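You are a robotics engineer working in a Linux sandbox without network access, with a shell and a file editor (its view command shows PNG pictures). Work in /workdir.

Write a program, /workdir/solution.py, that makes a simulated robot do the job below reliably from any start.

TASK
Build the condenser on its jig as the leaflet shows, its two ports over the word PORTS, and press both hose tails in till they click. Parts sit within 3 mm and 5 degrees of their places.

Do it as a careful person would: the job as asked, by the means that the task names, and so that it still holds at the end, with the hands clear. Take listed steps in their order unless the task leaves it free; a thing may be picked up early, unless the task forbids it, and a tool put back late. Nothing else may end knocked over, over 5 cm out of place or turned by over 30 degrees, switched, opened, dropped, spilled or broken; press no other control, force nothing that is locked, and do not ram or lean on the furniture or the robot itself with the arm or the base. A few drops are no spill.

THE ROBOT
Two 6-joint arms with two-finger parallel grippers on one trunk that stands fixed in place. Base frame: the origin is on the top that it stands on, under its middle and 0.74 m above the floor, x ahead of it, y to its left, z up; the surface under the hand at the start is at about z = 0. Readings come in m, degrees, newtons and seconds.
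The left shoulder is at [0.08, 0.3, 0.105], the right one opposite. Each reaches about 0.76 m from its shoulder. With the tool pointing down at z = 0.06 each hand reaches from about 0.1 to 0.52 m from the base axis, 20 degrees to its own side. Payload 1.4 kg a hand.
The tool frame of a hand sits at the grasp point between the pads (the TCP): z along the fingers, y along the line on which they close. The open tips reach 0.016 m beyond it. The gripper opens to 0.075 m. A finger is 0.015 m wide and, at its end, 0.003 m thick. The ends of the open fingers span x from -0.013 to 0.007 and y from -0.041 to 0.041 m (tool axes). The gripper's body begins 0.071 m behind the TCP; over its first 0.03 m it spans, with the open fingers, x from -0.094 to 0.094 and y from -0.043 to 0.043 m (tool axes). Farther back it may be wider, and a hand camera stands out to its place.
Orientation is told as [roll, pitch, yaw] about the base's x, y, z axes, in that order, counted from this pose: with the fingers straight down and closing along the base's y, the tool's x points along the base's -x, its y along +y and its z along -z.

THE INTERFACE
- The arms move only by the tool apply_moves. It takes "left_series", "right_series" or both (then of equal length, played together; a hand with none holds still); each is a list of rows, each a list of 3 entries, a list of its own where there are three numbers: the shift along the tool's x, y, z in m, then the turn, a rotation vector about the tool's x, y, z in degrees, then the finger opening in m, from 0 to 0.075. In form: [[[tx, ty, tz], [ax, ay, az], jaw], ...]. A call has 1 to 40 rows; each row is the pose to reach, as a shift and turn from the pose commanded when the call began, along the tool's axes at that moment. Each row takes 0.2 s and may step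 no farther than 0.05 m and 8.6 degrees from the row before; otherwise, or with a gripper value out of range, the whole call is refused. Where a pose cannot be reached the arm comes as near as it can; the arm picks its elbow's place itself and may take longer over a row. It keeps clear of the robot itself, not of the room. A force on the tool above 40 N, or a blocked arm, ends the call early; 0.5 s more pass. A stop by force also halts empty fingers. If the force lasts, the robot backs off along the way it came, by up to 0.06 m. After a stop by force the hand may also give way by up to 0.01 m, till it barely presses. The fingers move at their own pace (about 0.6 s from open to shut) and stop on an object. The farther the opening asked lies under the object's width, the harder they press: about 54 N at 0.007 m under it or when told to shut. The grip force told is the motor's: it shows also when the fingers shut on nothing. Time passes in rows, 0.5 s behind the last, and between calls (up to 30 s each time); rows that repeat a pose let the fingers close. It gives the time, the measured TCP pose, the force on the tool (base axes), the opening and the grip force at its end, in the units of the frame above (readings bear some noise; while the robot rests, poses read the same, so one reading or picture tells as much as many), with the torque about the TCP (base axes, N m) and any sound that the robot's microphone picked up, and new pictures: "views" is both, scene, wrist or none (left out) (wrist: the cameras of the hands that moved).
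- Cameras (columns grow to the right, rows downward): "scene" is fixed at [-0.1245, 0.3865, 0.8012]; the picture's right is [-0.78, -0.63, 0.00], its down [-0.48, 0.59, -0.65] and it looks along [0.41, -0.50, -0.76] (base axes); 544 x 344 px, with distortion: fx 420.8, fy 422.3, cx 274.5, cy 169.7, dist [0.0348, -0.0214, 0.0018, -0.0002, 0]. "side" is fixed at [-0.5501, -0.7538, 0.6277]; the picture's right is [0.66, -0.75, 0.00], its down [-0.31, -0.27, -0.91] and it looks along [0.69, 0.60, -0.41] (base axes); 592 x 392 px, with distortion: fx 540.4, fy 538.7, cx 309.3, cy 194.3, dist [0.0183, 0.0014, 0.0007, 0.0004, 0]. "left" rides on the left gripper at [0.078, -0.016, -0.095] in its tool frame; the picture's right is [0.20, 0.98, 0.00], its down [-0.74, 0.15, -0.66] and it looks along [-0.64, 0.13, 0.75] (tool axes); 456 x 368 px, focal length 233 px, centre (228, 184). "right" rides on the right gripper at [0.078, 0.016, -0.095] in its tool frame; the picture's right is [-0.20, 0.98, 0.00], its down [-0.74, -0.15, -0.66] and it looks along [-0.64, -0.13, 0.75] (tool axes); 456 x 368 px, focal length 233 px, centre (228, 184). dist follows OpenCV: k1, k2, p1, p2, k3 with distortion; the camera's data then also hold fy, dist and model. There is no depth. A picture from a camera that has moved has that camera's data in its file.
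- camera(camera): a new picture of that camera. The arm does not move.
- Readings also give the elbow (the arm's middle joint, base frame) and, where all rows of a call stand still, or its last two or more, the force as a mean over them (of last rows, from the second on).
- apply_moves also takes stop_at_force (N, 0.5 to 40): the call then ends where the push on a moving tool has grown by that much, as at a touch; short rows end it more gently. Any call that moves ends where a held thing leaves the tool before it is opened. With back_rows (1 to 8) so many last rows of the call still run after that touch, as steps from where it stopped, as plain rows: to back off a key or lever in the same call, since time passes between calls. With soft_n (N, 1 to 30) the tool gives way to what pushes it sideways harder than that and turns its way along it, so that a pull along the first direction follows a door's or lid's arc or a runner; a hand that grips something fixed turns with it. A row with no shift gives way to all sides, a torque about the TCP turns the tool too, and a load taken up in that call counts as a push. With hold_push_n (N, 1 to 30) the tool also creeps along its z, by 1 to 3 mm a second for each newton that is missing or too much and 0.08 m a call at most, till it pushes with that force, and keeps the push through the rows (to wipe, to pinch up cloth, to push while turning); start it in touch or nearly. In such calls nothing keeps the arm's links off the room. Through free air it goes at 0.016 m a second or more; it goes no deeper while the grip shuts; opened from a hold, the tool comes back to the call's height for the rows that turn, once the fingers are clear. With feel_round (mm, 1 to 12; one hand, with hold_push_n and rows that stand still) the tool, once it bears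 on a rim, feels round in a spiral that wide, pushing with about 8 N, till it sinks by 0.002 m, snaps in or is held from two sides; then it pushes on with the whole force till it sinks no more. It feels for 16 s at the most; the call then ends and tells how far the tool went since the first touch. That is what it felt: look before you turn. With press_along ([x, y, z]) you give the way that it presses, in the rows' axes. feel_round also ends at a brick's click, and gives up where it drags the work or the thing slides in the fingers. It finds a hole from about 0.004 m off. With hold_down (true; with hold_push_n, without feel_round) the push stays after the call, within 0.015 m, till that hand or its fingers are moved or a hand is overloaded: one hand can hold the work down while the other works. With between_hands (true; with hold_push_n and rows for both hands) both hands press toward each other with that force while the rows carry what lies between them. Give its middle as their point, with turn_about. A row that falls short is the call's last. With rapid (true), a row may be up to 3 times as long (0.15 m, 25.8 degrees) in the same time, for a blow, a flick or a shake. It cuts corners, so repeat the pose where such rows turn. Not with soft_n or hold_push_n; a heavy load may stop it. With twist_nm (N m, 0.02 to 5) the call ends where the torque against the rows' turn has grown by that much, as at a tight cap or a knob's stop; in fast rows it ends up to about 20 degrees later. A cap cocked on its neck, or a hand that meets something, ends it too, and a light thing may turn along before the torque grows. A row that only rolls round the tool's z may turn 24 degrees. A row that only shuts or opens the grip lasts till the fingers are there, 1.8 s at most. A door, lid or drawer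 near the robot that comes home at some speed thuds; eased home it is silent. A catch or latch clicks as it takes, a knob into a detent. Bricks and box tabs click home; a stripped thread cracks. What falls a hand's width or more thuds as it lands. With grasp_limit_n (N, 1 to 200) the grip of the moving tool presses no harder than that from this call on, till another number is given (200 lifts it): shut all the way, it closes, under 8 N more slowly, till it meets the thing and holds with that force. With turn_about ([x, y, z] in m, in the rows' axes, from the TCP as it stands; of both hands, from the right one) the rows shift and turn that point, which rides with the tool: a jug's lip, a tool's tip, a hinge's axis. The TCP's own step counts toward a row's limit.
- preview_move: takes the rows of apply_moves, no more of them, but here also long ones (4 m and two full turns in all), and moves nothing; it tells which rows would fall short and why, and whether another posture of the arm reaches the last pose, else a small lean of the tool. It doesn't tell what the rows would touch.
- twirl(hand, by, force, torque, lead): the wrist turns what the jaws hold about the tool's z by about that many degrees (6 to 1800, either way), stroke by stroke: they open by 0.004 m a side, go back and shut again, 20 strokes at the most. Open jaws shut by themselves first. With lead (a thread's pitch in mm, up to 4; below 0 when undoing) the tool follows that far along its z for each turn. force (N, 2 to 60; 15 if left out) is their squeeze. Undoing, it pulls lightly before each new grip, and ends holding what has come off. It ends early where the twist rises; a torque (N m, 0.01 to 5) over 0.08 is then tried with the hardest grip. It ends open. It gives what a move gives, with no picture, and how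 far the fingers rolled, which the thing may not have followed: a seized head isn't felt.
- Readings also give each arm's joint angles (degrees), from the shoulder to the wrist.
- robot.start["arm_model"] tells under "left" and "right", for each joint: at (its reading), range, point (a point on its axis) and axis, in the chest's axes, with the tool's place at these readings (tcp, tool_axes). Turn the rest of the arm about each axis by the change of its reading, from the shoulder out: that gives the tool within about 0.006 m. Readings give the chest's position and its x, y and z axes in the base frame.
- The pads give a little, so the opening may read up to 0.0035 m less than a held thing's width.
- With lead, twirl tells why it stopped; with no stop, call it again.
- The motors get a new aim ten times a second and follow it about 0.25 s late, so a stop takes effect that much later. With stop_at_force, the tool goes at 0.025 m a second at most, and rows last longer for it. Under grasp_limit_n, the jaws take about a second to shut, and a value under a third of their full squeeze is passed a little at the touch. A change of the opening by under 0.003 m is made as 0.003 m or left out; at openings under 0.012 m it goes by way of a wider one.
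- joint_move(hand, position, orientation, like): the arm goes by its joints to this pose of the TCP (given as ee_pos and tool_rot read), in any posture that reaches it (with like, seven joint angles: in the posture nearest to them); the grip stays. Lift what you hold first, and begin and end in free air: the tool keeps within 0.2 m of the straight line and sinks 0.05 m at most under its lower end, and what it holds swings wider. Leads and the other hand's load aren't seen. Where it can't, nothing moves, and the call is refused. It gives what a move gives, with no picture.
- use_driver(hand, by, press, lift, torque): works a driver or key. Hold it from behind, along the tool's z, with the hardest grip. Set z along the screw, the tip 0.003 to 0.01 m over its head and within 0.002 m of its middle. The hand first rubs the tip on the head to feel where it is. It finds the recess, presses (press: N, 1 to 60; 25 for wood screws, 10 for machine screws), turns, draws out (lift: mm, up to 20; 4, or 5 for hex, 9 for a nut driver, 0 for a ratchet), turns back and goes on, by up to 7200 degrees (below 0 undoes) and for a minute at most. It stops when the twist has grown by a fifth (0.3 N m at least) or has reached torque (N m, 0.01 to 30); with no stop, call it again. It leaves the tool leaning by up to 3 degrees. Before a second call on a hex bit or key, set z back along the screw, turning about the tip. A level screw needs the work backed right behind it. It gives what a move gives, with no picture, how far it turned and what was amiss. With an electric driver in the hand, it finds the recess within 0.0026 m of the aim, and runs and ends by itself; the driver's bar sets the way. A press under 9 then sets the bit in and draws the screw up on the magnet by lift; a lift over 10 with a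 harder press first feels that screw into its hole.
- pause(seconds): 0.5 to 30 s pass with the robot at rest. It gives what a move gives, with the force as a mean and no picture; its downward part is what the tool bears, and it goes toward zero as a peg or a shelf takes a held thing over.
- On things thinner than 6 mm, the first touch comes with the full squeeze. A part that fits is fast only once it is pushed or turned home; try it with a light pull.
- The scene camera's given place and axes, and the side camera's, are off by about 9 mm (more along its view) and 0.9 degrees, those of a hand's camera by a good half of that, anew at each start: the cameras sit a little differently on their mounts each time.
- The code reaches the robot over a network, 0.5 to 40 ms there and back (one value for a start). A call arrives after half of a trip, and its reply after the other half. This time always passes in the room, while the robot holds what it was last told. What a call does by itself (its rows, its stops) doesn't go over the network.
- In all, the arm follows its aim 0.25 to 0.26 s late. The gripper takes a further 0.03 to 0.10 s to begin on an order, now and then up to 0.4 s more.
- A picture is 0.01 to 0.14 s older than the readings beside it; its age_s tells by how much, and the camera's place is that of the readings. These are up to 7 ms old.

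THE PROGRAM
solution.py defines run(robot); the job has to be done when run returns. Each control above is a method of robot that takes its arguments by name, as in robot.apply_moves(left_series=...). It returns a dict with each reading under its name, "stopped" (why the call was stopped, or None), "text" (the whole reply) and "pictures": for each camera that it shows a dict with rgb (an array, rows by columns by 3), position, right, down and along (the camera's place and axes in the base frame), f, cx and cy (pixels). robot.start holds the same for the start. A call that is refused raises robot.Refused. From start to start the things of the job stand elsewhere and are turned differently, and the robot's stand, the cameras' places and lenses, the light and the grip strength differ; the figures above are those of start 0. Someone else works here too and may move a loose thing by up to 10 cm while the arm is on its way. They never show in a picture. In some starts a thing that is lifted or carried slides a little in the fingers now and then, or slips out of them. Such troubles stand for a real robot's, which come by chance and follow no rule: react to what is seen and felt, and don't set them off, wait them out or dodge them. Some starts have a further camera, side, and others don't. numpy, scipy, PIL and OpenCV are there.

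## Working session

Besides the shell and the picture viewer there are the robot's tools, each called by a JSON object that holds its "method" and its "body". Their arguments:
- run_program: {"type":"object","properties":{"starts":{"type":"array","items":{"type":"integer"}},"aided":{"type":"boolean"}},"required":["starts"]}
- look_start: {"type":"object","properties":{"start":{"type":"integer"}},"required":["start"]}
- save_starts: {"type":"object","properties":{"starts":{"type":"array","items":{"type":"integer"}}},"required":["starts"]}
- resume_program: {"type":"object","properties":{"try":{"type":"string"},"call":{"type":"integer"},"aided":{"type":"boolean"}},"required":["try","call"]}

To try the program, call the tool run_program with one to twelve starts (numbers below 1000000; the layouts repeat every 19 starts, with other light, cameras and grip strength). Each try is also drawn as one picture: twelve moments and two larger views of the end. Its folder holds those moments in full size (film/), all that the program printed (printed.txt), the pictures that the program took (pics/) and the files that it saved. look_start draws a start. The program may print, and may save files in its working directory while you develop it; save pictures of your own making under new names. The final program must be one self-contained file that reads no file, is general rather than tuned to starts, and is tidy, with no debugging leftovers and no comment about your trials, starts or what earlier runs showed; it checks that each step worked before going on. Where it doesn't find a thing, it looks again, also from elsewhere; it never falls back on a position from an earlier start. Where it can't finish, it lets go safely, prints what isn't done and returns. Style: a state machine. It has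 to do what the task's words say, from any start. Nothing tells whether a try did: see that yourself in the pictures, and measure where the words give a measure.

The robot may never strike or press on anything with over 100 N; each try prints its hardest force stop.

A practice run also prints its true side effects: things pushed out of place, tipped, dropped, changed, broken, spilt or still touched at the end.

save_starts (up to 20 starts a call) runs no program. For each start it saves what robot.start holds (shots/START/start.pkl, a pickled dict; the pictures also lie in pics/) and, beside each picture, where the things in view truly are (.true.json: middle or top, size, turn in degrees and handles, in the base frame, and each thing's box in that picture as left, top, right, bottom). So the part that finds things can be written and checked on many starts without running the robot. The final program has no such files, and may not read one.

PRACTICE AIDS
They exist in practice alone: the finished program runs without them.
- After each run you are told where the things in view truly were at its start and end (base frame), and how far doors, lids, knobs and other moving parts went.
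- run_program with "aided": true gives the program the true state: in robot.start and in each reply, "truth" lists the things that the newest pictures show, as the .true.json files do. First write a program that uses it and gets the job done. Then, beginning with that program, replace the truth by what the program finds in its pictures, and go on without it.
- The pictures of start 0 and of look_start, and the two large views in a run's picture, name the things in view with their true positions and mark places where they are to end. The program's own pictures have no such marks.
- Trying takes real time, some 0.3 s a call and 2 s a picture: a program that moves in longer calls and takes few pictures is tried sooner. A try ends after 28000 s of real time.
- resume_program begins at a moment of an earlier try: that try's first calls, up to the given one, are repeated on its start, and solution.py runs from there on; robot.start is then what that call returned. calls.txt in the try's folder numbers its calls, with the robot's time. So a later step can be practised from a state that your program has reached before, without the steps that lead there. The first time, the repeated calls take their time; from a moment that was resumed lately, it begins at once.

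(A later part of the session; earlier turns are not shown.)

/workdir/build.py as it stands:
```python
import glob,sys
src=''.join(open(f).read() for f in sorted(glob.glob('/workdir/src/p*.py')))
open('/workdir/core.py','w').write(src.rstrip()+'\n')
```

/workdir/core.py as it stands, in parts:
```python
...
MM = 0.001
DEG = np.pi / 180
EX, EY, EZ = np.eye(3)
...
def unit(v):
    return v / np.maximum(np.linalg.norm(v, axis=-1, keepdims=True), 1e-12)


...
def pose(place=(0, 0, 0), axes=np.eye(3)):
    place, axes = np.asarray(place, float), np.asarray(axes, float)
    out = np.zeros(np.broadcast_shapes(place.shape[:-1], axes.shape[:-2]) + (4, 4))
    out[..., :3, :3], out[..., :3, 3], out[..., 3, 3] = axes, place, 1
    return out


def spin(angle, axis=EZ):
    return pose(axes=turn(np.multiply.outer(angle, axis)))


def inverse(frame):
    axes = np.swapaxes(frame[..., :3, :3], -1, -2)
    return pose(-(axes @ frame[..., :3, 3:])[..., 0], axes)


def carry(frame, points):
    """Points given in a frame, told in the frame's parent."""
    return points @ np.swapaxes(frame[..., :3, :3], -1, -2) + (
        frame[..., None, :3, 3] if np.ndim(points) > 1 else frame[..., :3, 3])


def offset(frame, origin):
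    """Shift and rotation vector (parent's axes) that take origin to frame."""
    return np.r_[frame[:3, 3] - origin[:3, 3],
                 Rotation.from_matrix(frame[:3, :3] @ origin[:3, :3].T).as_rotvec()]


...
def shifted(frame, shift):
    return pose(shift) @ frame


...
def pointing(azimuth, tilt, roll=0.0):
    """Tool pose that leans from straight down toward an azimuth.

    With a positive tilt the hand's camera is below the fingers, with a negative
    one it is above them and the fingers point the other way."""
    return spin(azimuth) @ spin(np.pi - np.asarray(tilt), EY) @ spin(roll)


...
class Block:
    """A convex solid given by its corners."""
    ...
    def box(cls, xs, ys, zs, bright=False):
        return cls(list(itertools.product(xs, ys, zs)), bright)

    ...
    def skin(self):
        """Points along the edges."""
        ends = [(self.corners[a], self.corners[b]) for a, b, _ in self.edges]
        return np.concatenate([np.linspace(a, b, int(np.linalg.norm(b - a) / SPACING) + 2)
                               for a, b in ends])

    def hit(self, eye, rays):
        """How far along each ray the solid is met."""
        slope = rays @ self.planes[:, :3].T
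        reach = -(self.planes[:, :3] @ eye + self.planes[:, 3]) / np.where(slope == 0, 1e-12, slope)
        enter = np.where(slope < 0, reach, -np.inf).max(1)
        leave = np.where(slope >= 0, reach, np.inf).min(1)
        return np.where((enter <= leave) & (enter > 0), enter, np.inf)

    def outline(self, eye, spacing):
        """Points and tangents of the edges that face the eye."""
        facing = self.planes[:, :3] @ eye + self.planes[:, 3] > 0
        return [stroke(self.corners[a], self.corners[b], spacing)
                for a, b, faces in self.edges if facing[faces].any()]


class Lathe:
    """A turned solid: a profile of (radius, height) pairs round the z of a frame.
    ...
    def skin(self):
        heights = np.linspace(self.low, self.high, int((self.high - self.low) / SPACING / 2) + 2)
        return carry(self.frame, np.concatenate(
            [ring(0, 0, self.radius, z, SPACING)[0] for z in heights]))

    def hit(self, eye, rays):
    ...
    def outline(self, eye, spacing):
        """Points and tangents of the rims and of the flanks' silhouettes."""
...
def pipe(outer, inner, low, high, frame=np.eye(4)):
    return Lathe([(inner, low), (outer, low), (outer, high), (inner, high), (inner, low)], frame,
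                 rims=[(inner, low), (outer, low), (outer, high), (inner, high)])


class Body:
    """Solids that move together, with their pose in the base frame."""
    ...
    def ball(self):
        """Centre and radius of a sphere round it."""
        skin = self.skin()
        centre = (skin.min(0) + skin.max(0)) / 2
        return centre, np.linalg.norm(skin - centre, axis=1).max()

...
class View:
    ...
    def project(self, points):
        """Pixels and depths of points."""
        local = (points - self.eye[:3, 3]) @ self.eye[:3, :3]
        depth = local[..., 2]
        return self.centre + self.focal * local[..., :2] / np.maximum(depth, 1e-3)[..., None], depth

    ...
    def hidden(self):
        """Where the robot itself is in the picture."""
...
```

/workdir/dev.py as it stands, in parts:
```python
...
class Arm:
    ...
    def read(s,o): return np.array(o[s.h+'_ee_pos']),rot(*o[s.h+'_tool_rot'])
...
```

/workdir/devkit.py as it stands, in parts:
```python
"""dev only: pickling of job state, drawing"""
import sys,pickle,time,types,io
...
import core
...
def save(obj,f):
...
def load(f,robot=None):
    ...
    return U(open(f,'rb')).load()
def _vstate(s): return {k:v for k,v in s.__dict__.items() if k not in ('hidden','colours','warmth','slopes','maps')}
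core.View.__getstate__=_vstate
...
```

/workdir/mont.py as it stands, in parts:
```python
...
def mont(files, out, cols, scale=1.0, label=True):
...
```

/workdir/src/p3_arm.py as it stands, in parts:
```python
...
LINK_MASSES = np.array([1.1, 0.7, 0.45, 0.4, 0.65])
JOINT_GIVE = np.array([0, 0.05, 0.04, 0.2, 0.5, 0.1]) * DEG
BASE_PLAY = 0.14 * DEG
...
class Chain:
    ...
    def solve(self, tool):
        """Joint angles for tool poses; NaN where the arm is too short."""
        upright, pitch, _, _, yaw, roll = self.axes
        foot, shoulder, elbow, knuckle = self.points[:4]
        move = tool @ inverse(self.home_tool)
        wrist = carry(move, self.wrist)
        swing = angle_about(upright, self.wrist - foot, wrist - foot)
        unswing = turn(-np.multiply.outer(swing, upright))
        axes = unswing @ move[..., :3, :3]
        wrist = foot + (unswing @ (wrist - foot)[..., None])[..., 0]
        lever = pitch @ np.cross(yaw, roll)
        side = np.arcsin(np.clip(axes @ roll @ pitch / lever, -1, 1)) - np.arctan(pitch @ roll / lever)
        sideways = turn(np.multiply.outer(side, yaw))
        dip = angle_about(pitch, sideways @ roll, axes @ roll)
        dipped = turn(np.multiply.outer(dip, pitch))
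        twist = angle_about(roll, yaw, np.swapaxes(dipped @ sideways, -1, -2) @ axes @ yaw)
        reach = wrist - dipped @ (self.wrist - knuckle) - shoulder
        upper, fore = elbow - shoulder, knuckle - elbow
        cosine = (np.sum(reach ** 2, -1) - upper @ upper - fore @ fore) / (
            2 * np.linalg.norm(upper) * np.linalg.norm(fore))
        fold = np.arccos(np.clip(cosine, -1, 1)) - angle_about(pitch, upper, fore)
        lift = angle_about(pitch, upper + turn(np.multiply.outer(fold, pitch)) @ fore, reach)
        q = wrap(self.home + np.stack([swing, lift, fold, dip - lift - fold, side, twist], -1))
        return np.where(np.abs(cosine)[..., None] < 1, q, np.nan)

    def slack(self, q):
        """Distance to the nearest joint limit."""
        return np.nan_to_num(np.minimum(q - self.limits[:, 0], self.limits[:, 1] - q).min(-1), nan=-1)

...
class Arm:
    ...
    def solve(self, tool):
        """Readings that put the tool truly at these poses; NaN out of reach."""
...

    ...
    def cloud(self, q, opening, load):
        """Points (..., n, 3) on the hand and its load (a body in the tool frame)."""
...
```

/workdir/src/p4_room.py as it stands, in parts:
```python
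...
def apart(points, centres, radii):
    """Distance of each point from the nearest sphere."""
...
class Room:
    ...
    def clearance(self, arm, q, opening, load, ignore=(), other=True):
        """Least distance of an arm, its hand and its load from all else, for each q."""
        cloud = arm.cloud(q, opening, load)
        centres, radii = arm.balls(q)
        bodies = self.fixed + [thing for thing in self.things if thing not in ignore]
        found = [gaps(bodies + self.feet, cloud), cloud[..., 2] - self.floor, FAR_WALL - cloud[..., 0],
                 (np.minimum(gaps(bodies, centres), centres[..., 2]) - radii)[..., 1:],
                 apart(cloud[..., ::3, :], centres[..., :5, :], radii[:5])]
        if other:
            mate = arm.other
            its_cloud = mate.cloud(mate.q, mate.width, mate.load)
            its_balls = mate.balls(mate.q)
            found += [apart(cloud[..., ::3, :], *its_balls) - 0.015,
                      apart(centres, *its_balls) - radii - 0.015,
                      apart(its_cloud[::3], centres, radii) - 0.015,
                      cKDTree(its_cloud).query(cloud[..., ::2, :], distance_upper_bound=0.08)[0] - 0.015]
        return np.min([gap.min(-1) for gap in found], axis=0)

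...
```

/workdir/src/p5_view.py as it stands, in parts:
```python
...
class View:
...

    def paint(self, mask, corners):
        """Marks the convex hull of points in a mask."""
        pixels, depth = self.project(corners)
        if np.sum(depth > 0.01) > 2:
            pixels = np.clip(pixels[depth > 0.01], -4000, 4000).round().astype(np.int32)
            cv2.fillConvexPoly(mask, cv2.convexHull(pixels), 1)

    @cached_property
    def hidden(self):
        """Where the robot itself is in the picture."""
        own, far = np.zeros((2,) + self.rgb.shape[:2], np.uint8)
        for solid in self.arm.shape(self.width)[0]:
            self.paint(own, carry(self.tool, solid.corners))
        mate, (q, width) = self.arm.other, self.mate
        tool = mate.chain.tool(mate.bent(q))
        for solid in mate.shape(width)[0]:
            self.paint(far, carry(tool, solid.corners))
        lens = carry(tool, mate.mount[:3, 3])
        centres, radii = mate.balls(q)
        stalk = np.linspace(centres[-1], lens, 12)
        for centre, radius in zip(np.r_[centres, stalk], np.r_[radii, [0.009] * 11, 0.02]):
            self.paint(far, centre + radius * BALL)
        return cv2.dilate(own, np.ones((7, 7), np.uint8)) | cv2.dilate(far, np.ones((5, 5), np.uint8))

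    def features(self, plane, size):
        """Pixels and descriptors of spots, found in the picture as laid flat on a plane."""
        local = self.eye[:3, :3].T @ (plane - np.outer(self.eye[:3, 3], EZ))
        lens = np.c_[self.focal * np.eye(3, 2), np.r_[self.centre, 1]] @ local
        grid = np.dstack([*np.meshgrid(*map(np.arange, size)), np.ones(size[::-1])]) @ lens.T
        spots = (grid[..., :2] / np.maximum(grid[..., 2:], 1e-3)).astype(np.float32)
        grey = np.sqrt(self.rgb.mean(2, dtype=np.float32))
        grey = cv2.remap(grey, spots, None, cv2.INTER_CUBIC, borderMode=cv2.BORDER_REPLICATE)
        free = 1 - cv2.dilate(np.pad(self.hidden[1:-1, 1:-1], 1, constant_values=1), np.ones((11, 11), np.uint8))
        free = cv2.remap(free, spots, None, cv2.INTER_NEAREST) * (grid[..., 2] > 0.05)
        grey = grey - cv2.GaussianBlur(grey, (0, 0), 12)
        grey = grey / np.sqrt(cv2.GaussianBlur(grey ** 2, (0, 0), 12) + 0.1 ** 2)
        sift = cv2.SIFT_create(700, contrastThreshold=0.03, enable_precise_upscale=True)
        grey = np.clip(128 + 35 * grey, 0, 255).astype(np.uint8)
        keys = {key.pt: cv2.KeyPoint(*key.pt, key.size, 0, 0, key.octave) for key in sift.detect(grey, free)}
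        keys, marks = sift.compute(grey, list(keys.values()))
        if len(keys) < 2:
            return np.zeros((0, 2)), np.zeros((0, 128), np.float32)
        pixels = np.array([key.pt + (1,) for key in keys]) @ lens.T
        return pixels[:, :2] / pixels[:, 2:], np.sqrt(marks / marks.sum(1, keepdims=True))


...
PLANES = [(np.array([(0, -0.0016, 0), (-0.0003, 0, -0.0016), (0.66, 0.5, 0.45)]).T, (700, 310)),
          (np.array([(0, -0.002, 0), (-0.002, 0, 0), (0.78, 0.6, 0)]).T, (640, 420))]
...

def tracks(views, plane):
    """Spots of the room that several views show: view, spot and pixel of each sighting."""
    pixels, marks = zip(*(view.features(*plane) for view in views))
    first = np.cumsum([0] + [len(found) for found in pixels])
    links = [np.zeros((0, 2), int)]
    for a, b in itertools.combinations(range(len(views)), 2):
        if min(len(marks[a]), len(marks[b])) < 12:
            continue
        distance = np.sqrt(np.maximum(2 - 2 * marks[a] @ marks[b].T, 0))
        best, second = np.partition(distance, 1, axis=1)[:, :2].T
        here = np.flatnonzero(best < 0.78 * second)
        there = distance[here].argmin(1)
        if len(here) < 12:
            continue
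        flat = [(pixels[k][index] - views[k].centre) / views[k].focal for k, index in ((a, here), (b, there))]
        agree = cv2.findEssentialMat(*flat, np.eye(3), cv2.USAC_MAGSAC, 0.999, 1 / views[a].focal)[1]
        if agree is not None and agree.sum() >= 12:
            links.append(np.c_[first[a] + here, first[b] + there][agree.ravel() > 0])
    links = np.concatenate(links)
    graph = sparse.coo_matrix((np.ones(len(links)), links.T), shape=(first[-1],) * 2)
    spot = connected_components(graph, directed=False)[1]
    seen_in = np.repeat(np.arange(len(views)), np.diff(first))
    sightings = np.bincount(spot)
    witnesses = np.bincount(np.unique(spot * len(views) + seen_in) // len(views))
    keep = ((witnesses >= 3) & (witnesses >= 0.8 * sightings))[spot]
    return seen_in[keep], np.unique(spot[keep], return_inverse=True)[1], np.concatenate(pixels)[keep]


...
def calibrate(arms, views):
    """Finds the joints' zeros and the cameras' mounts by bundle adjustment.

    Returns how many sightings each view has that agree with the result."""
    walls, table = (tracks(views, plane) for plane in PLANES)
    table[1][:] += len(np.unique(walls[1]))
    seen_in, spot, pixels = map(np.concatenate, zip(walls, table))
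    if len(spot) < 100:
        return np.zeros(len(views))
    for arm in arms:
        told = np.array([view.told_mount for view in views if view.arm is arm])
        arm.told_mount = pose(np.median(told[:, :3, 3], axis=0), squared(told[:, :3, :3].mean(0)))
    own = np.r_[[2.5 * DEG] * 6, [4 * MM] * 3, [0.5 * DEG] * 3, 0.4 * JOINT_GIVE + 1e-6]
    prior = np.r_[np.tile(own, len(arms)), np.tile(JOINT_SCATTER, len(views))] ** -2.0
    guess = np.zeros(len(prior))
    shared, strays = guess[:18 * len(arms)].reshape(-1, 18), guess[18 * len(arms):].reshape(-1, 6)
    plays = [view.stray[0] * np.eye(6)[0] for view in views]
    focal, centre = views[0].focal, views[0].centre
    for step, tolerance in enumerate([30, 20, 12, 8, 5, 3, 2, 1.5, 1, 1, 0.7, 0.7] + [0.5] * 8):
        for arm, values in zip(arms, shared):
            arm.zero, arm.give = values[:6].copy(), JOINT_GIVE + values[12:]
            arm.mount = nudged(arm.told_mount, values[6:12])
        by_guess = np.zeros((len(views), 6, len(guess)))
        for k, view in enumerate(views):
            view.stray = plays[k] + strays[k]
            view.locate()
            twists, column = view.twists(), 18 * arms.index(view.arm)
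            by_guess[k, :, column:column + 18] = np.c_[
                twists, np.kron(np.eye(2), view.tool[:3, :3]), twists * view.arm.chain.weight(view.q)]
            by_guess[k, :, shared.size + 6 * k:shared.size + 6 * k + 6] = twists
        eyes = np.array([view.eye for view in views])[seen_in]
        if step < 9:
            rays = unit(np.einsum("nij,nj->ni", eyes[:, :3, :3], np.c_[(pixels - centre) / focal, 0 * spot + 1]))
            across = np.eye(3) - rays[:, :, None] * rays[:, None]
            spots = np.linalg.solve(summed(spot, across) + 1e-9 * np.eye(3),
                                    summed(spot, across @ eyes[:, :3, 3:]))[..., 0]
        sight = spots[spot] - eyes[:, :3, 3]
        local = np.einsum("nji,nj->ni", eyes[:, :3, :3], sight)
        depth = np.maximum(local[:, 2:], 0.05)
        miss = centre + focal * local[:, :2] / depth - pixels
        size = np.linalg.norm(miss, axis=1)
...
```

View /workdir/v/a.png

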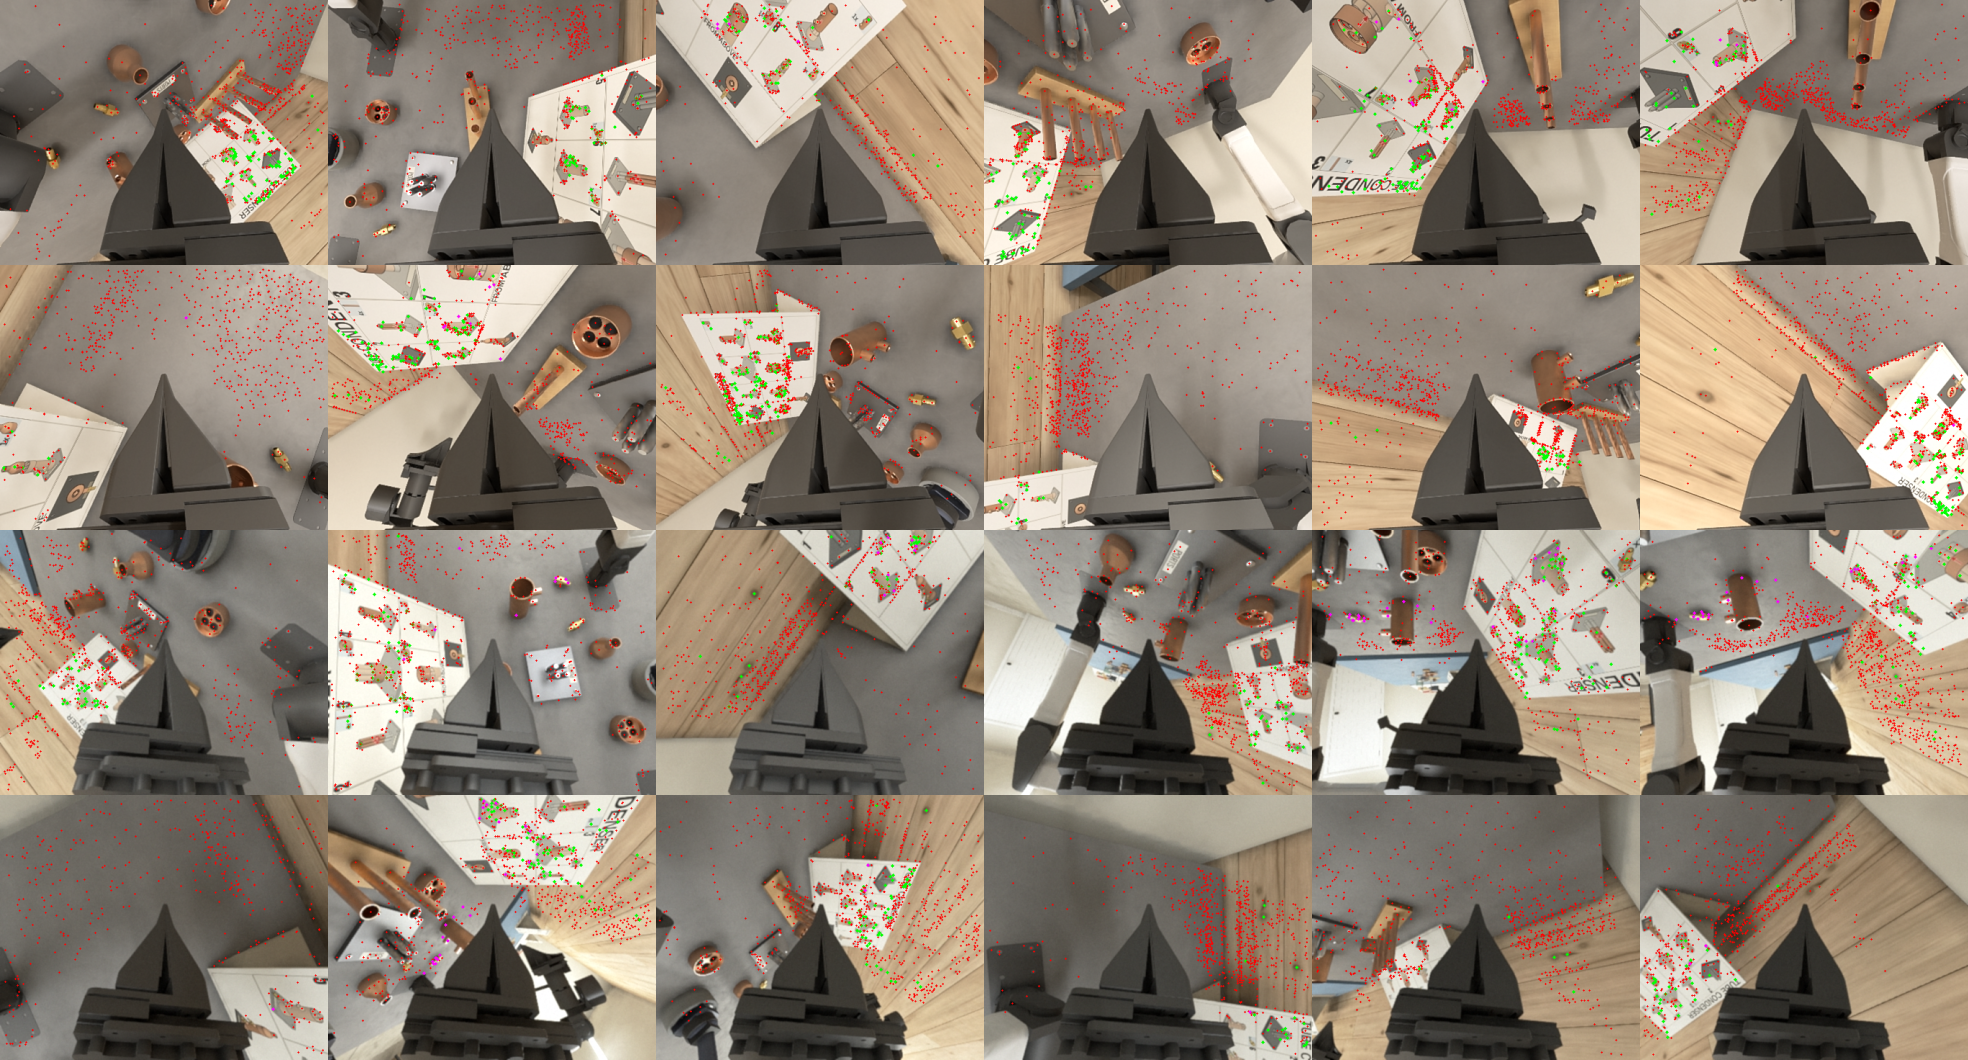

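```bash
cd /workdir && python3 - <<'E'
p='src/p5_view.py'; s=open(p).read()
a=s.index("    def features(self, plane, size):"); b=s.index("BALL = ")
s=s[:a]+'''    @cached_property
    def features(self):
        """Pixels and descriptors of the spots that stand out."""
        grey = cv2.cvtColor(self.rgb, cv2.COLOR_RGB2GRAY)
        free = 1 - cv2.dilate(self.hidden, np.ones((9, 9), np.uint8))
        sift = cv2.SIFT_create(900, 4, contrastThreshold=0.016, enable_precise_upscale=True)
        keys, marks = sift.detectAndCompute(grey, free)
        if len(keys) < 2:
            return np.zeros((0, 2)), np.zeros((0, 128), np.float32)
        return np.array([key.pt for key in keys]), np.sqrt(marks / marks.sum(1, keepdims=True))


'''+s[b:]
a=s.index("def tracks("); b=s.index("    links = np.concatenate(links)")
s=s[:a]+'''def matches(a, b, tolerance):
    """Pairs of features that look alike and whose rays meet within so many pixels."""
    (here, marks), (there, others) = a.features, b.features
    if min(len(here), len(there)) < 10:
        return np.zeros((0, 2), int)
    rays, other_rays = a.rays(here), b.rays(there)
    base = unit(b.eye[:3, 3] - a.eye[:3, 3])
    skew = np.abs(unit(np.cross(base, rays)) @ other_rays.T) * a.focal
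    meet = (skew < tolerance) & ((rays @ base)[:, None] > other_rays @ base - tolerance / a.focal)
    unlike = np.where(meet, 2 - 2 * marks @ others.T, 0.55)
    best, second = np.partition(unlike, 1, axis=1)[:, :2].T
    mate = unlike.argmin(1)
    good = np.flatnonzero((best < 0.6 * second) & (best < 0.25) & (unlike.argmin(0)[mate] == np.arange(len(here))))
    pairs = np.c_[good, mate[good]]
    if tolerance > 10:
        flat = [(view.features[0][index] - view.centre) / view.focal for view, index in zip((a, b), pairs.T)]
        agree = len(pairs) >= 10 and cv2.findEssentialMat(*flat, np.eye(3), cv2.USAC_MAGSAC, 0.999, 1 / a.focal)[1]
        pairs = pairs[agree.ravel() > 0] if np.sum(agree or 0 if agree is None else agree) >= 10 else pairs[:0]
    return pairs if len(pairs) >= 5 else pairs[:0]


def tracks(views, tolerance):
    """Spots of the room that several views show: view, spot and pixel of each sighting."""
    pixels = [view.features[0] for view in views]
    first = np.cumsum([0] + [len(found) for found in pixels])
    links = [matches(views[a], views[b], tolerance) + first[[a, b]]
             for a, b in itertools.combinations(range(len(views)), 2)]
'''+s[b:]
s=s.replace("""    walls, table = (tracks(views, plane) for plane in PLANES)
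    table[1][:] += len(np.unique(walls[1]))
    seen_in, spot, pixels = map(np.concatenate, zip(walls, table))
    if len(spot) < 100:
        return np.zeros(len(views))
""","")
s=s.replace("""    for step, tolerance in enumerate([30, 20, 12, 8, 5, 3, 2, 1.5, 1, 1, 0.7, 0.7] + [0.5] * 8):
""","""    for step, tolerance in enumerate([30, 20, 12, 8, 5, 3, 2, 1.5, 1, 1, 2, 1.5, 1, 0.7] + [0.5] * 6):
""")
s=s.replace("""        eyes = np.array([view.eye for view in views])[seen_in]
        if step < 9:
""","""        if step in (0, 10):
            seen_in, spot, pixels = tracks(views, 3 if step else 60)
            if len(spot) < 100:
                return np.zeros(len(views))
        eyes = np.array([view.eye for view in views])[seen_in]
        if step <= 10:
""")
s=s.replace("""        agree = len(pairs) >= 10 and cv2.findEssentialMat(*flat, np.eye(3), cv2.USAC_MAGSAC, 0.999, 1 / a.focal)[1]
        pairs = pairs[agree.ravel() > 0] if np.sum(agree or 0 if agree is None else agree) >= 10 else pairs[:0]
""","""        agree = cv2.findEssentialMat(*flat, np.eye(3), cv2.USAC_MAGSAC, 0.999, 1 / a.focal)[1] if len(pairs) >= 10 else None
        pairs = pairs[:0] if agree is None or agree.sum() < 10 else pairs[agree.ravel() > 0]
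""")
open(p,'w').write(s)
E
sed -i "s/'slopes','maps'/'slopes','maps','features'/" devkit.py
python3 build.py; cat > t4.py <<'E'
from devkit import *
for st in sys.argv[1:]:
    arms,views,log=load(f'runs/007_start{st}/survey.pkl')
    t=time.time(); print(calibrate(arms,views),time.time()-t)
    for a in arms: print(np.degrees(a.zero),offset(a.mount,a.told_mount)*np.r_[[1000]*3,[57.3]*3],np.degrees(a.give))
    print(np.degrees([v.stray for v in views]).std(0))
    save((arms,views),f'runs/007_start{st}/cal.pkl')
E
python3 t4.py 0 3 12 15
```

```text
[ 56.  45.  67.  51.  81.  55.  13.  61. 116.  27.  26.  89.  70.  93.  76.  72. 119.  73.   8. 107.  16.  62.  39. 117.] 7.2198169231414795
[-1.6   0.07 -0.29  0.77  0.89  0.11] [-7.38 -3.04  6.77 -0.3   0.47  0.07] [0.   0.07 0.05 0.13 0.56 0.1 ]
[ 1.75 -0.42 -0.28 -4.13 -1.21 -1.84] [ 5.18  0.02 -9.46  0.28 -0.37  0.05] [0.   0.07 0.04 0.17 0.91 0.1 ]
[0.17 0.04 0.04 0.04 0.06 0.04]
[ 44.  43. 110.  33.  68.  43.  43.  60. 118. 107.  24. 140.  97. 131.  42.  99. 172. 147.   3. 139.  73.  25.  40.  97.] 7.593304634094238
[-1.15 -0.1  -0.24  1.84  0.17  1.32] [-3.01  5.7   1.29  0.47  0.08 -0.15] [0.   0.09 0.05 0.21 0.82 0.1 ]
[ 1.15  0.15 -0.31 -2.   -0.83  1.1 ] [ 3.96  0.91 -4.45  0.05 -0.26 -0.09] [0.   0.08 0.05 0.1  0.51 0.1 ]
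[0.14 0.05 0.05 0.04 0.04 0.03]
[ 66.  75.  78.  45.  86.  53.  19.  86. 102.  52.  30. 119.  40.  68.  56.  60.  70.  81.  10.  87.  72.  24.  42.  95.] 7.45014500617981
[-0.23 -0.21  0.28  1.54 -0.37 -0.24] [-2.23 -0.13  1.32 -0.61  0.19 -0.01] [0.   0.08 0.05 0.19 0.63 0.1 ]
[-0.73 -0.28  0.56  1.28 -3.03  1.49] [ 9.79 -2.6  -6.63 -0.1   0.32 -0.02] [0.   0.1  0.05 0.11 0.58 0.1 ]
[0.15 0.05 0.05 0.06 0.05 0.03]
[ 36.   7. 101.  34.  45.  44.  54.  50. 101. 133.  46. 137.  49.  46.  28.  47.  56.  83.   0.  62.  52.  15.  31.  65.] 4.760794401168823
[ 0.62 -0.18 -0.16 -1.25 -1.5   0.58] [ 3.24 -8.09 -1.21  0.08  0.43  0.31] [0.   0.08 0.05 0.17 0.62 0.1 ]
[-0.21  0.03 -0.1   1.18  1.8  -0.72] [ 8.14 -8.03 -1.52  0.13 -0.04  0.26] [0.   0.07 0.05 0.18 0.67 0.1 ]
[0.15 0.04 0.04 0.03 0.03 0.02]
```

```bash
cd /workdir && sed -i 's/JOINT_GIVE = np.array(\[0, 0.05, 0.04, 0.2, 0.5, 0.1\])/JOINT_GIVE = np.array([0, 0.08, 0.05, 0.16, 0.62, 0.1])/' src/p3_arm.py && cat > src/p2_parts.py <<'E'

# ------------------------------------------------------------------- parts

def mm(*values):
    return np.array(values, float) * MM


PINS = mm((1, 1), (-1, 1), (-1, -1), (1, -1)) * 10.3
PORTS = [pose(z * EZ) @ spin(90 * DEG, EY) for z in mm(25, 80)]
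HEXAGON = [(11 * np.cos(a), 11 * np.sin(a), z) for a in np.arange(30, 360, 60) * DEG for z in (-14, 0)]

MODELS = {
    "tube": [pipe(*mm(8, 7, 0, 120))],
    "collar": [pipe(*mm(29, 27.5, 0, 31)),
               Lathe(mm((0, 13), (27.5, 13), (27.5, 18), (0, 18)), rims=mm((27.5, 18)),
                     holes=[(x, y, 8.7 * MM) for x, y in PINS])],
    "jacket": [pipe(*mm(27, 25.5, 0, 106))] + [pipe(*mm(8, 6.5, 26, 47), port) for port in PORTS],
    "cone": [Lathe(mm((27, 0), (27, 15), (14, 48), (14, 66), (12.5, 66), (12.5, 48)))],
    "tail": [Block(mm(*HEXAGON), bright=True), Lathe(mm((6, 0), (6, 10), (0, 10))),
             Lathe(mm((0, -37), (6.5, -37), (6.5, -14)))],
    "board": [Block.box(mm(-100, 100), mm(-30, 30), mm(0, 16), bright=True)],
    "jig": [Block.box(mm(-60, 60), mm(-60, 60), mm(0, 10))] + [
        Lathe(mm((7, 10), (7, 60), (3.5, 75), (0, 75)), pose((x, y, 0)), bright=False) for x, y in PINS],
    "leaflet": [Block([(x, y, z) for y in mm(-210, 210) for x, z in mm((-97, 0), (0, 265), (97, 0))])],
}


def part(kind, frame=np.eye(4)):
    return Body(kind, MODELS[kind], frame)

E
cat >> src/p4_room.py <<'E'

def vantages(arm, point, distances):
    """Joint angles from which a hand's camera has a point in the open part of its picture."""
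    grid = np.meshgrid(np.arange(-180, 180, 15) * DEG, np.arange(5, 90, 10) * DEG,
                       np.arange(-100, 101, 25) * DEG, distances, [-0.5, 0, 0.5])
    azimuth, tilt, roll, distance, aside = (values.ravel() for values in grid)
    sight = pointing(azimuth, tilt, roll + 90 * DEG)
    eye = sight @ spin(-aside, EY) @ spin(-0.4 + 0.3 * np.abs(aside), EX)
    eye[:, :3, 3] = point - distance[:, None] * sight[:, :3, 2]
    q = arm.solve(eye @ inverse(arm.mount))
    good = arm.chain.slack(q) > 3 * DEG
    return q[good], eye[good]

E
python3 - <<'E'
p='/workdir/src/p3_arm.py'; s=open(p).read()
s=s.replace("""        return np.where(np.abs(cosine)[..., None] < 1, q, np.nan)""","""        steady = np.hypot(*np.moveaxis(wrist - foot, -1, 0)[:2]) > 0.045
        return np.where(((np.abs(cosine) < 1) & steady)[..., None], q, np.nan)""")
s=s.replace('"""Joint angles for tool poses; NaN where the arm is too short."""','"""Joint angles for tool poses; NaN too far out, or with the wrist over the foot."""')
open(p,'w').write(s)
E
python3 build.py; cat > t5.py <<'E'
from devkit import *
arms,views=load('runs/007_start0/cal.pkl')
a=arms[0]; P=np.array([0.25,-0.06,0.05])
t=time.time(); q,eye=vantages(a,P,[0.15,0.2]); print(len(q),time.time()-t)
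l=(inverse(eye)@np.r_[P,1])[:,:3]; print(np.unique((l[:,:2]/l[:,2:]*232.6+[228,184]).round(),axis=0))
print(np.degrees(q[::100]))
for k in range(24):
    w=carry(views[k].arm.chain.links(views[k].q)[5],a.chain.wrist if k<12 else arms[1].chain.wrist); print(np.hypot(w[0]-0.06,abs(w[1])-0.3).round(3),end=' ')
E
python3 t5.py
```

```text
3855 0.1958000659942627
[[ 97. 125.]
 [228.  86.]
 [359. 125.]]
[[  26.22   -9.71  132.03   26.97   68.61   92.71]
 [  29.8     2.36  105.66   49.59   63.04   69.54]
 [  28.77   -8.64  129.23   25.85   66.73   78.24]
 [  81.35  -10.73  123.99   36.22  121.33  -92.97]
 [  76.08   -1.5   111.11   47.44  117.15  -84.91]
 [  37.56    6.35   92.93   83.54   82.62  104.79]
 [  49.95   29.85   75.68   78.54   65.39    1.86]
 [  63.     29.9    78.69   81.81  122.91   -5.39]
 [  70.44    5.79  100.06   58.85  122.13  -50.65]
 [  65.26   18.53   83.71   70.27  101.24  -87.92]
 [  46.87  -26.07  140.22   20.04  100.99   92.93]
 [  76.79   22.63   93.69   81.62   96.05  -43.18]
 [  83.6   -13.29  128.26   32.04  135.94  -64.2 ]
 [  61.54   12.38   98.88   57.42  113.38  -31.52]
 [  25.61   12.05  109.18   55.78   70.62  101.37]
 [  56.39   -8.71  106.81   67.08  104.15   78.85]
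 [  86.24    9.6   107.03   66.31  151.34  -11.58]
 [  91.69  -16.55  135.53   67.36  121.01  -76.92]
 [  14.26    2.5   118.84   44.89   20.49   19.5 ]
 [  51.11  -17.42  131.63   30.51   67.04 -112.6 ]
 [  58.7   -10.42  118.85   53.37  113.93   78.55]
 [ 100.88    1.6   125.09   54.51  139.94  -34.29]
 [   9.2   -36.39  163.2   -15.65   32.     73.16]
 [  17.07    9.23  107.96   73.46   19.53  -26.62]
 [  38.76    5.88   93.03   83.75   61.79 -110.63]
 [  63.63   -8.71  122.22   30.57   97.59   28.07]
 [  36.99  -16.72  134.19   44.24   87.24   48.83]
 [  26.96  -12.82  130.89   30.08   54.29    6.55]
 [  26.59  -61.39  170.76   -3.68   43.6  -106.04]
 [  73.58   11.51  104.71   47.76  116.55   32.86]
 [  74.99  -11.49  129.69   31.42   99.34   -9.79]
 [  46.11  -32.7   135.04   48.28   55.36  -40.5 ]
 [  34.12  -40.11  155.12   25.47   46.38 -110.74]
 [  84.7    11.01  110.63   60.26  148.69   53.23]
 [  92.19  -19.81  154.1    -1.13  141.09  -29.73]
 [  16.1    -7.38  137.18   21.36   28.37  -15.66]
 [  90.1    17.5   103.34   55.74  148.83   78.3 ]
 [ 101.35    9.27  167.34  -60.36  159.16  -63.17]
 [  29.57  -27.15  153.47   -2.73   61.99  -32.31]]
0.076 0.403 0.27 0.245 0.383 0.402 0.334 0.258 0.011 0.036 0.213 0.325 0.076 0.403 0.27 0.245 0.383 0.401 0.334 0.257 0.012 0.034 0.213 0.324 
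```

```bash
cd /workdir && python3 - <<'E'
p='src/p4_room.py'; s=open(p).read()
s=s.replace("""                 apart(cloud[..., ::3, :], centres[..., :5, :], radii[:5])]""","""                 apart(cloud[..., ::3, :], centres[..., :5, :], radii[:5]),
                 arm.chain.outreach(q)[..., None] - 0.02]""")
open(p,'w').write(s)
p='src/p3_arm.py'; s=open(p).read()
s=s.replace('''    def slack(self, q):''','''    def outreach(self, q):
        """How far the wrist stands out in front of the foot's axis."""
        return carry(self.links(q * (np.arange(6) > 0))[..., 5, :, :], self.wrist)[..., 0] - self.points[0, 0]

    def slack(self, q):''')
open(p,'w').write(s)
E
python3 build.py
cat >> devkit.py <<'E'
import json,glob
def truth_things(st):
    th={}
    for f in glob.glob(f'/workdir/shots/{st%19}/pics/*.true.json'):
        for t in json.load(open(f))['things']: th[(t['name'],tuple(t['centre']))]=t
    return list(th.values())
def truth_bodies(st):
    out=[]
    for t in truth_things(st):
        c=np.array(t['centre']); y=t['yaw']*DEG; n=t['name']; f=pose([c[0],c[1],0])@spin(y)
        if n=='vapour tube': out.append(part('tube',shifted(f,0.016*EZ)))
        if n=='drilled collar': out.append(part('collar',f))
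        if n=='copper cone': out.append(part('cone',f))
        if n=='peg board': out.append(part('board',f))
        if n=='leaflet': out.append(part('leaflet',f@spin(90*DEG)))
        if n=='water jacket': out.append(part('jacket',f@spin(-90*DEG)@pose([-0.01,0,0])))
        if n=='brass hose tail': out.append(part('tail',f@pose([0.0135,0,0.0095])@spin(90*DEG,EY)))
    return out
def draw(v,bodies,scale=3,box=None):
    im=cv2.resize(v.rgb[...,::-1],None,fx=scale,fy=scale,interpolation=cv2.INTER_CUBIC)
    for b in bodies:
        e=carry(inverse(b.frame),v.eye[:3,3])
        L=[l for s in b.solids for l in s.outline(e,1.5*MM)]
        if not L: continue
        P=carry(b.frame,np.concatenate([l[0] for l in L])); d=P-v.eye[:3,3]; r=np.linalg.norm(d,axis=1)
        px,z=v.project(P[b.hit(v.eye[:3,3],d/r[:,None])>r-0.0015])
        for p in px[z>0.02]: cv2.circle(im,tuple(((p+0.5)*scale-0.5).round().astype(int)),1 if scale>2 else 0,(0,255,0),-1)
    return im
def crop(v,b,bodies,size=400,pad=1.15):
    c,r=b.ball(); px,z=v.project(c); h=max(int(r/z*v.focal*pad),8); s=size/(2*h)
    M=np.array([[s,0,size/2-s*px[0]],[0,s,size/2-s*px[1]]])
    im=cv2.warpAffine(v.rgb[...,::-1],M,(size,size),flags=cv2.INTER_CUBIC)
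    for b in bodies:
        e=carry(inverse(b.frame),v.eye[:3,3])
        L=[l for so in b.solids for l in so.outline(e,1.5*MM)]
        P=carry(b.frame,np.concatenate([l[0] for l in L])); d=P-v.eye[:3,3]; r=np.linalg.norm(d,axis=1)
        p,z=v.project(P[b.hit(v.eye[:3,3],d/r[:,None])>r-0.0015])
        for u in (p@M[:,:2].T+M[:,2])[z>0.02].round().astype(int):
            if 0<=u[0]<size and 0<=u[1]<size: im[u[1],u[0]]=(0,255,0)
    return im
E
cat > t5.py <<'E'
from devkit import *
from mont import mont
arms,views=load('runs/007_start0/cal.pkl')
B=truth_bodies(0)+[part('jig',pose([0.25,-0.06,0])@spin(np.pi))]
mont([draw(views[k],B,2) for k in (0,3,8,13,15,20)],'v/a.png',2,1)
E
python3 t5.py
```

```text
(no output)
```

View /workdir/v/a.png

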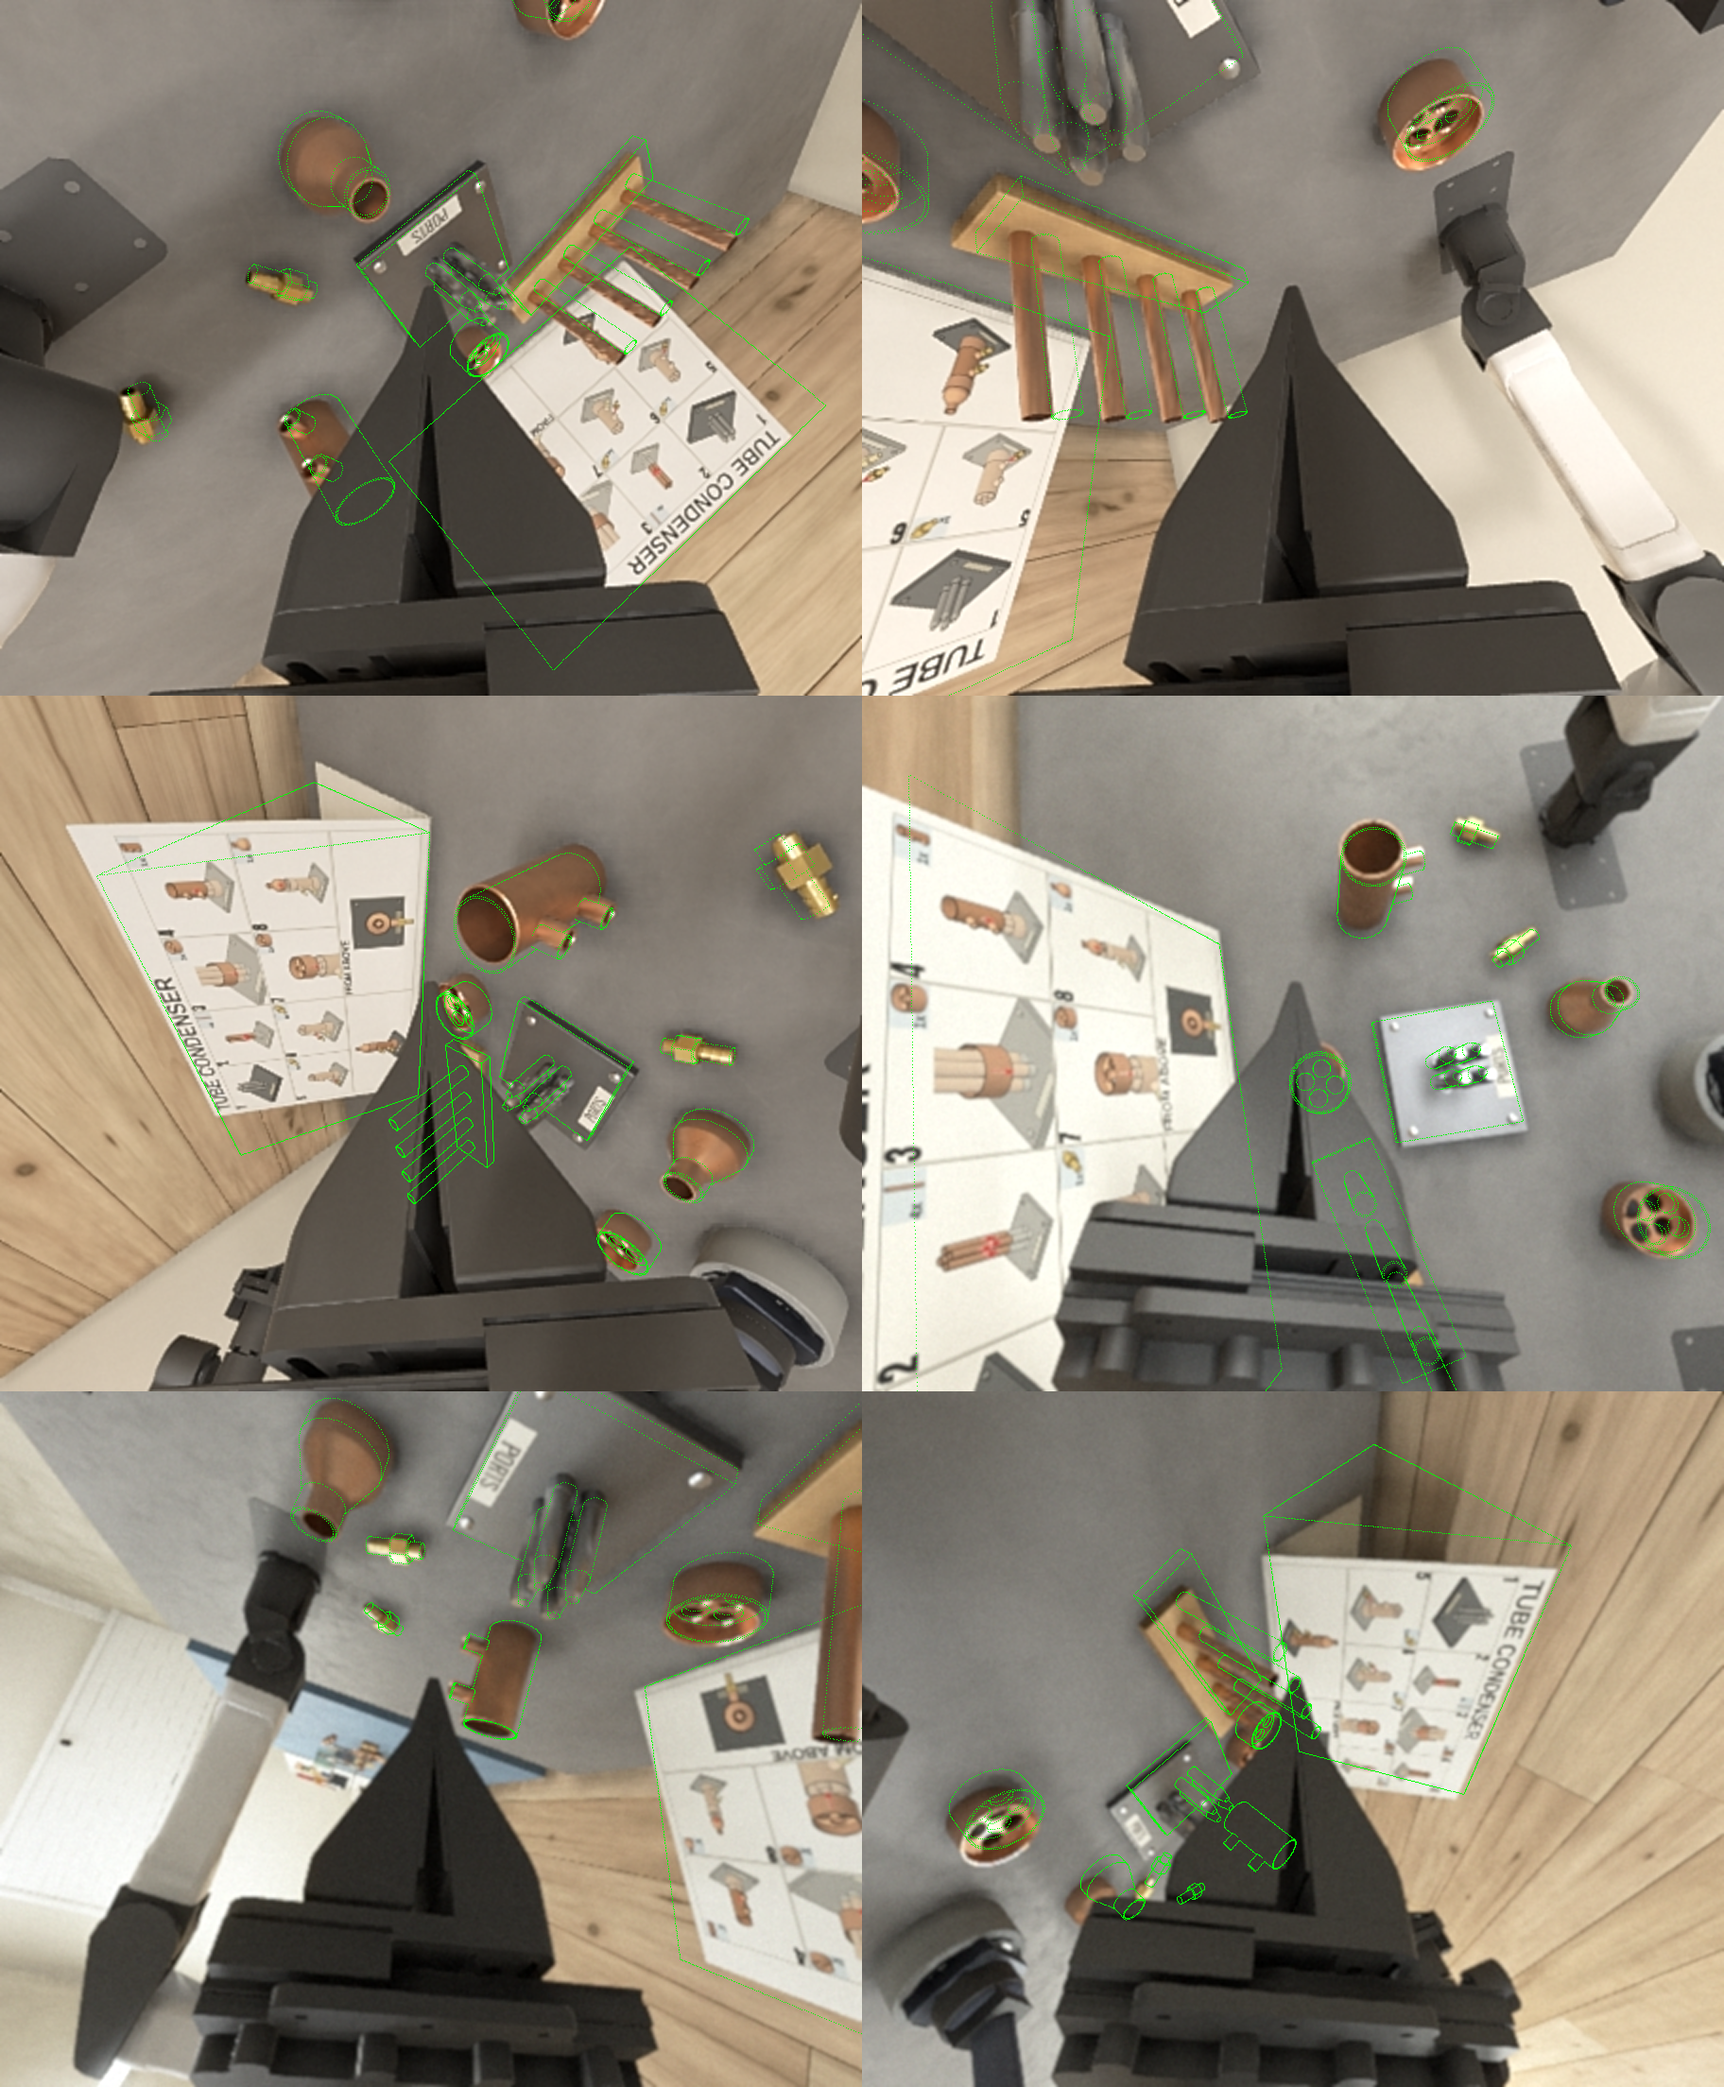

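```bash
cd /workdir && cat > t6.py <<'E'
from devkit import *
from mont import mont
def warm(v):
    c=cv2.GaussianBlur(v.rgb.astype(np.float32),(0,0),0.6)
    w=(c[...,0]-c[...,2])/(c.sum(2)+30)
    g=np.array([(x,y,0) for x in np.arange(0.05,0.5,0.02) for y in np.arange(-0.55,0.55,0.02)])
    px,z=v.project(g); ok=(z>0.03)&(px>=0).all(1)&(px<[455,367]).all(1); p=px[ok].round().astype(int); p=p[v.hidden[p[:,1],p[:,0]]==0]
    return w-np.percentile(w[p[:,1],p[:,0]],30)
out=[]
for st in (0,3):
  arms,views=load(f'runs/007_start{st}/cal.pkl')
  xs=np.arange(0,0.66,0.002); ys=np.arange(-0.56,0.44,0.002)
  for side in ('right','left'):
    G=np.stack(np.meshgrid(xs,ys,[0.02],indexing='ij'),-1)[:,:,0]
    n=0;c=0
    for v in views:
        if v.arm.side!=side: continue
        px,z=v.project(G); px=px.astype(np.float32)
        ok=cv2.remap(1-v.hidden,px,None,cv2.INTER_NEAREST)*(z>0.03); w=cv2.remap(warm(v),px,None,cv2.INTER_LINEAR)
        n=n+ok; c=c+ok*np.clip((w-0.03)/0.07,0,1)
    im=cv2.cvtColor((255*c/np.maximum(n,1)).astype(np.uint8),cv2.COLOR_GRAY2BGR); im[n<2]=(80,0,0)
    for b in truth_bodies(st):
        if b.kind in('leaflet',): continue
        s=b.skin(); h=cv2.convexHull(np.c_[(s[:,1]+0.56)/0.002,s[:,0]/0.002].round().astype(np.int32)); cv2.polylines(im,[h],True,(0,0,255),1)
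    out.append(im[::-1,::-1].copy())
mont(out,'v/a.png',2,1.6)
E
python3 t6.py
```

```text
(no output)
```

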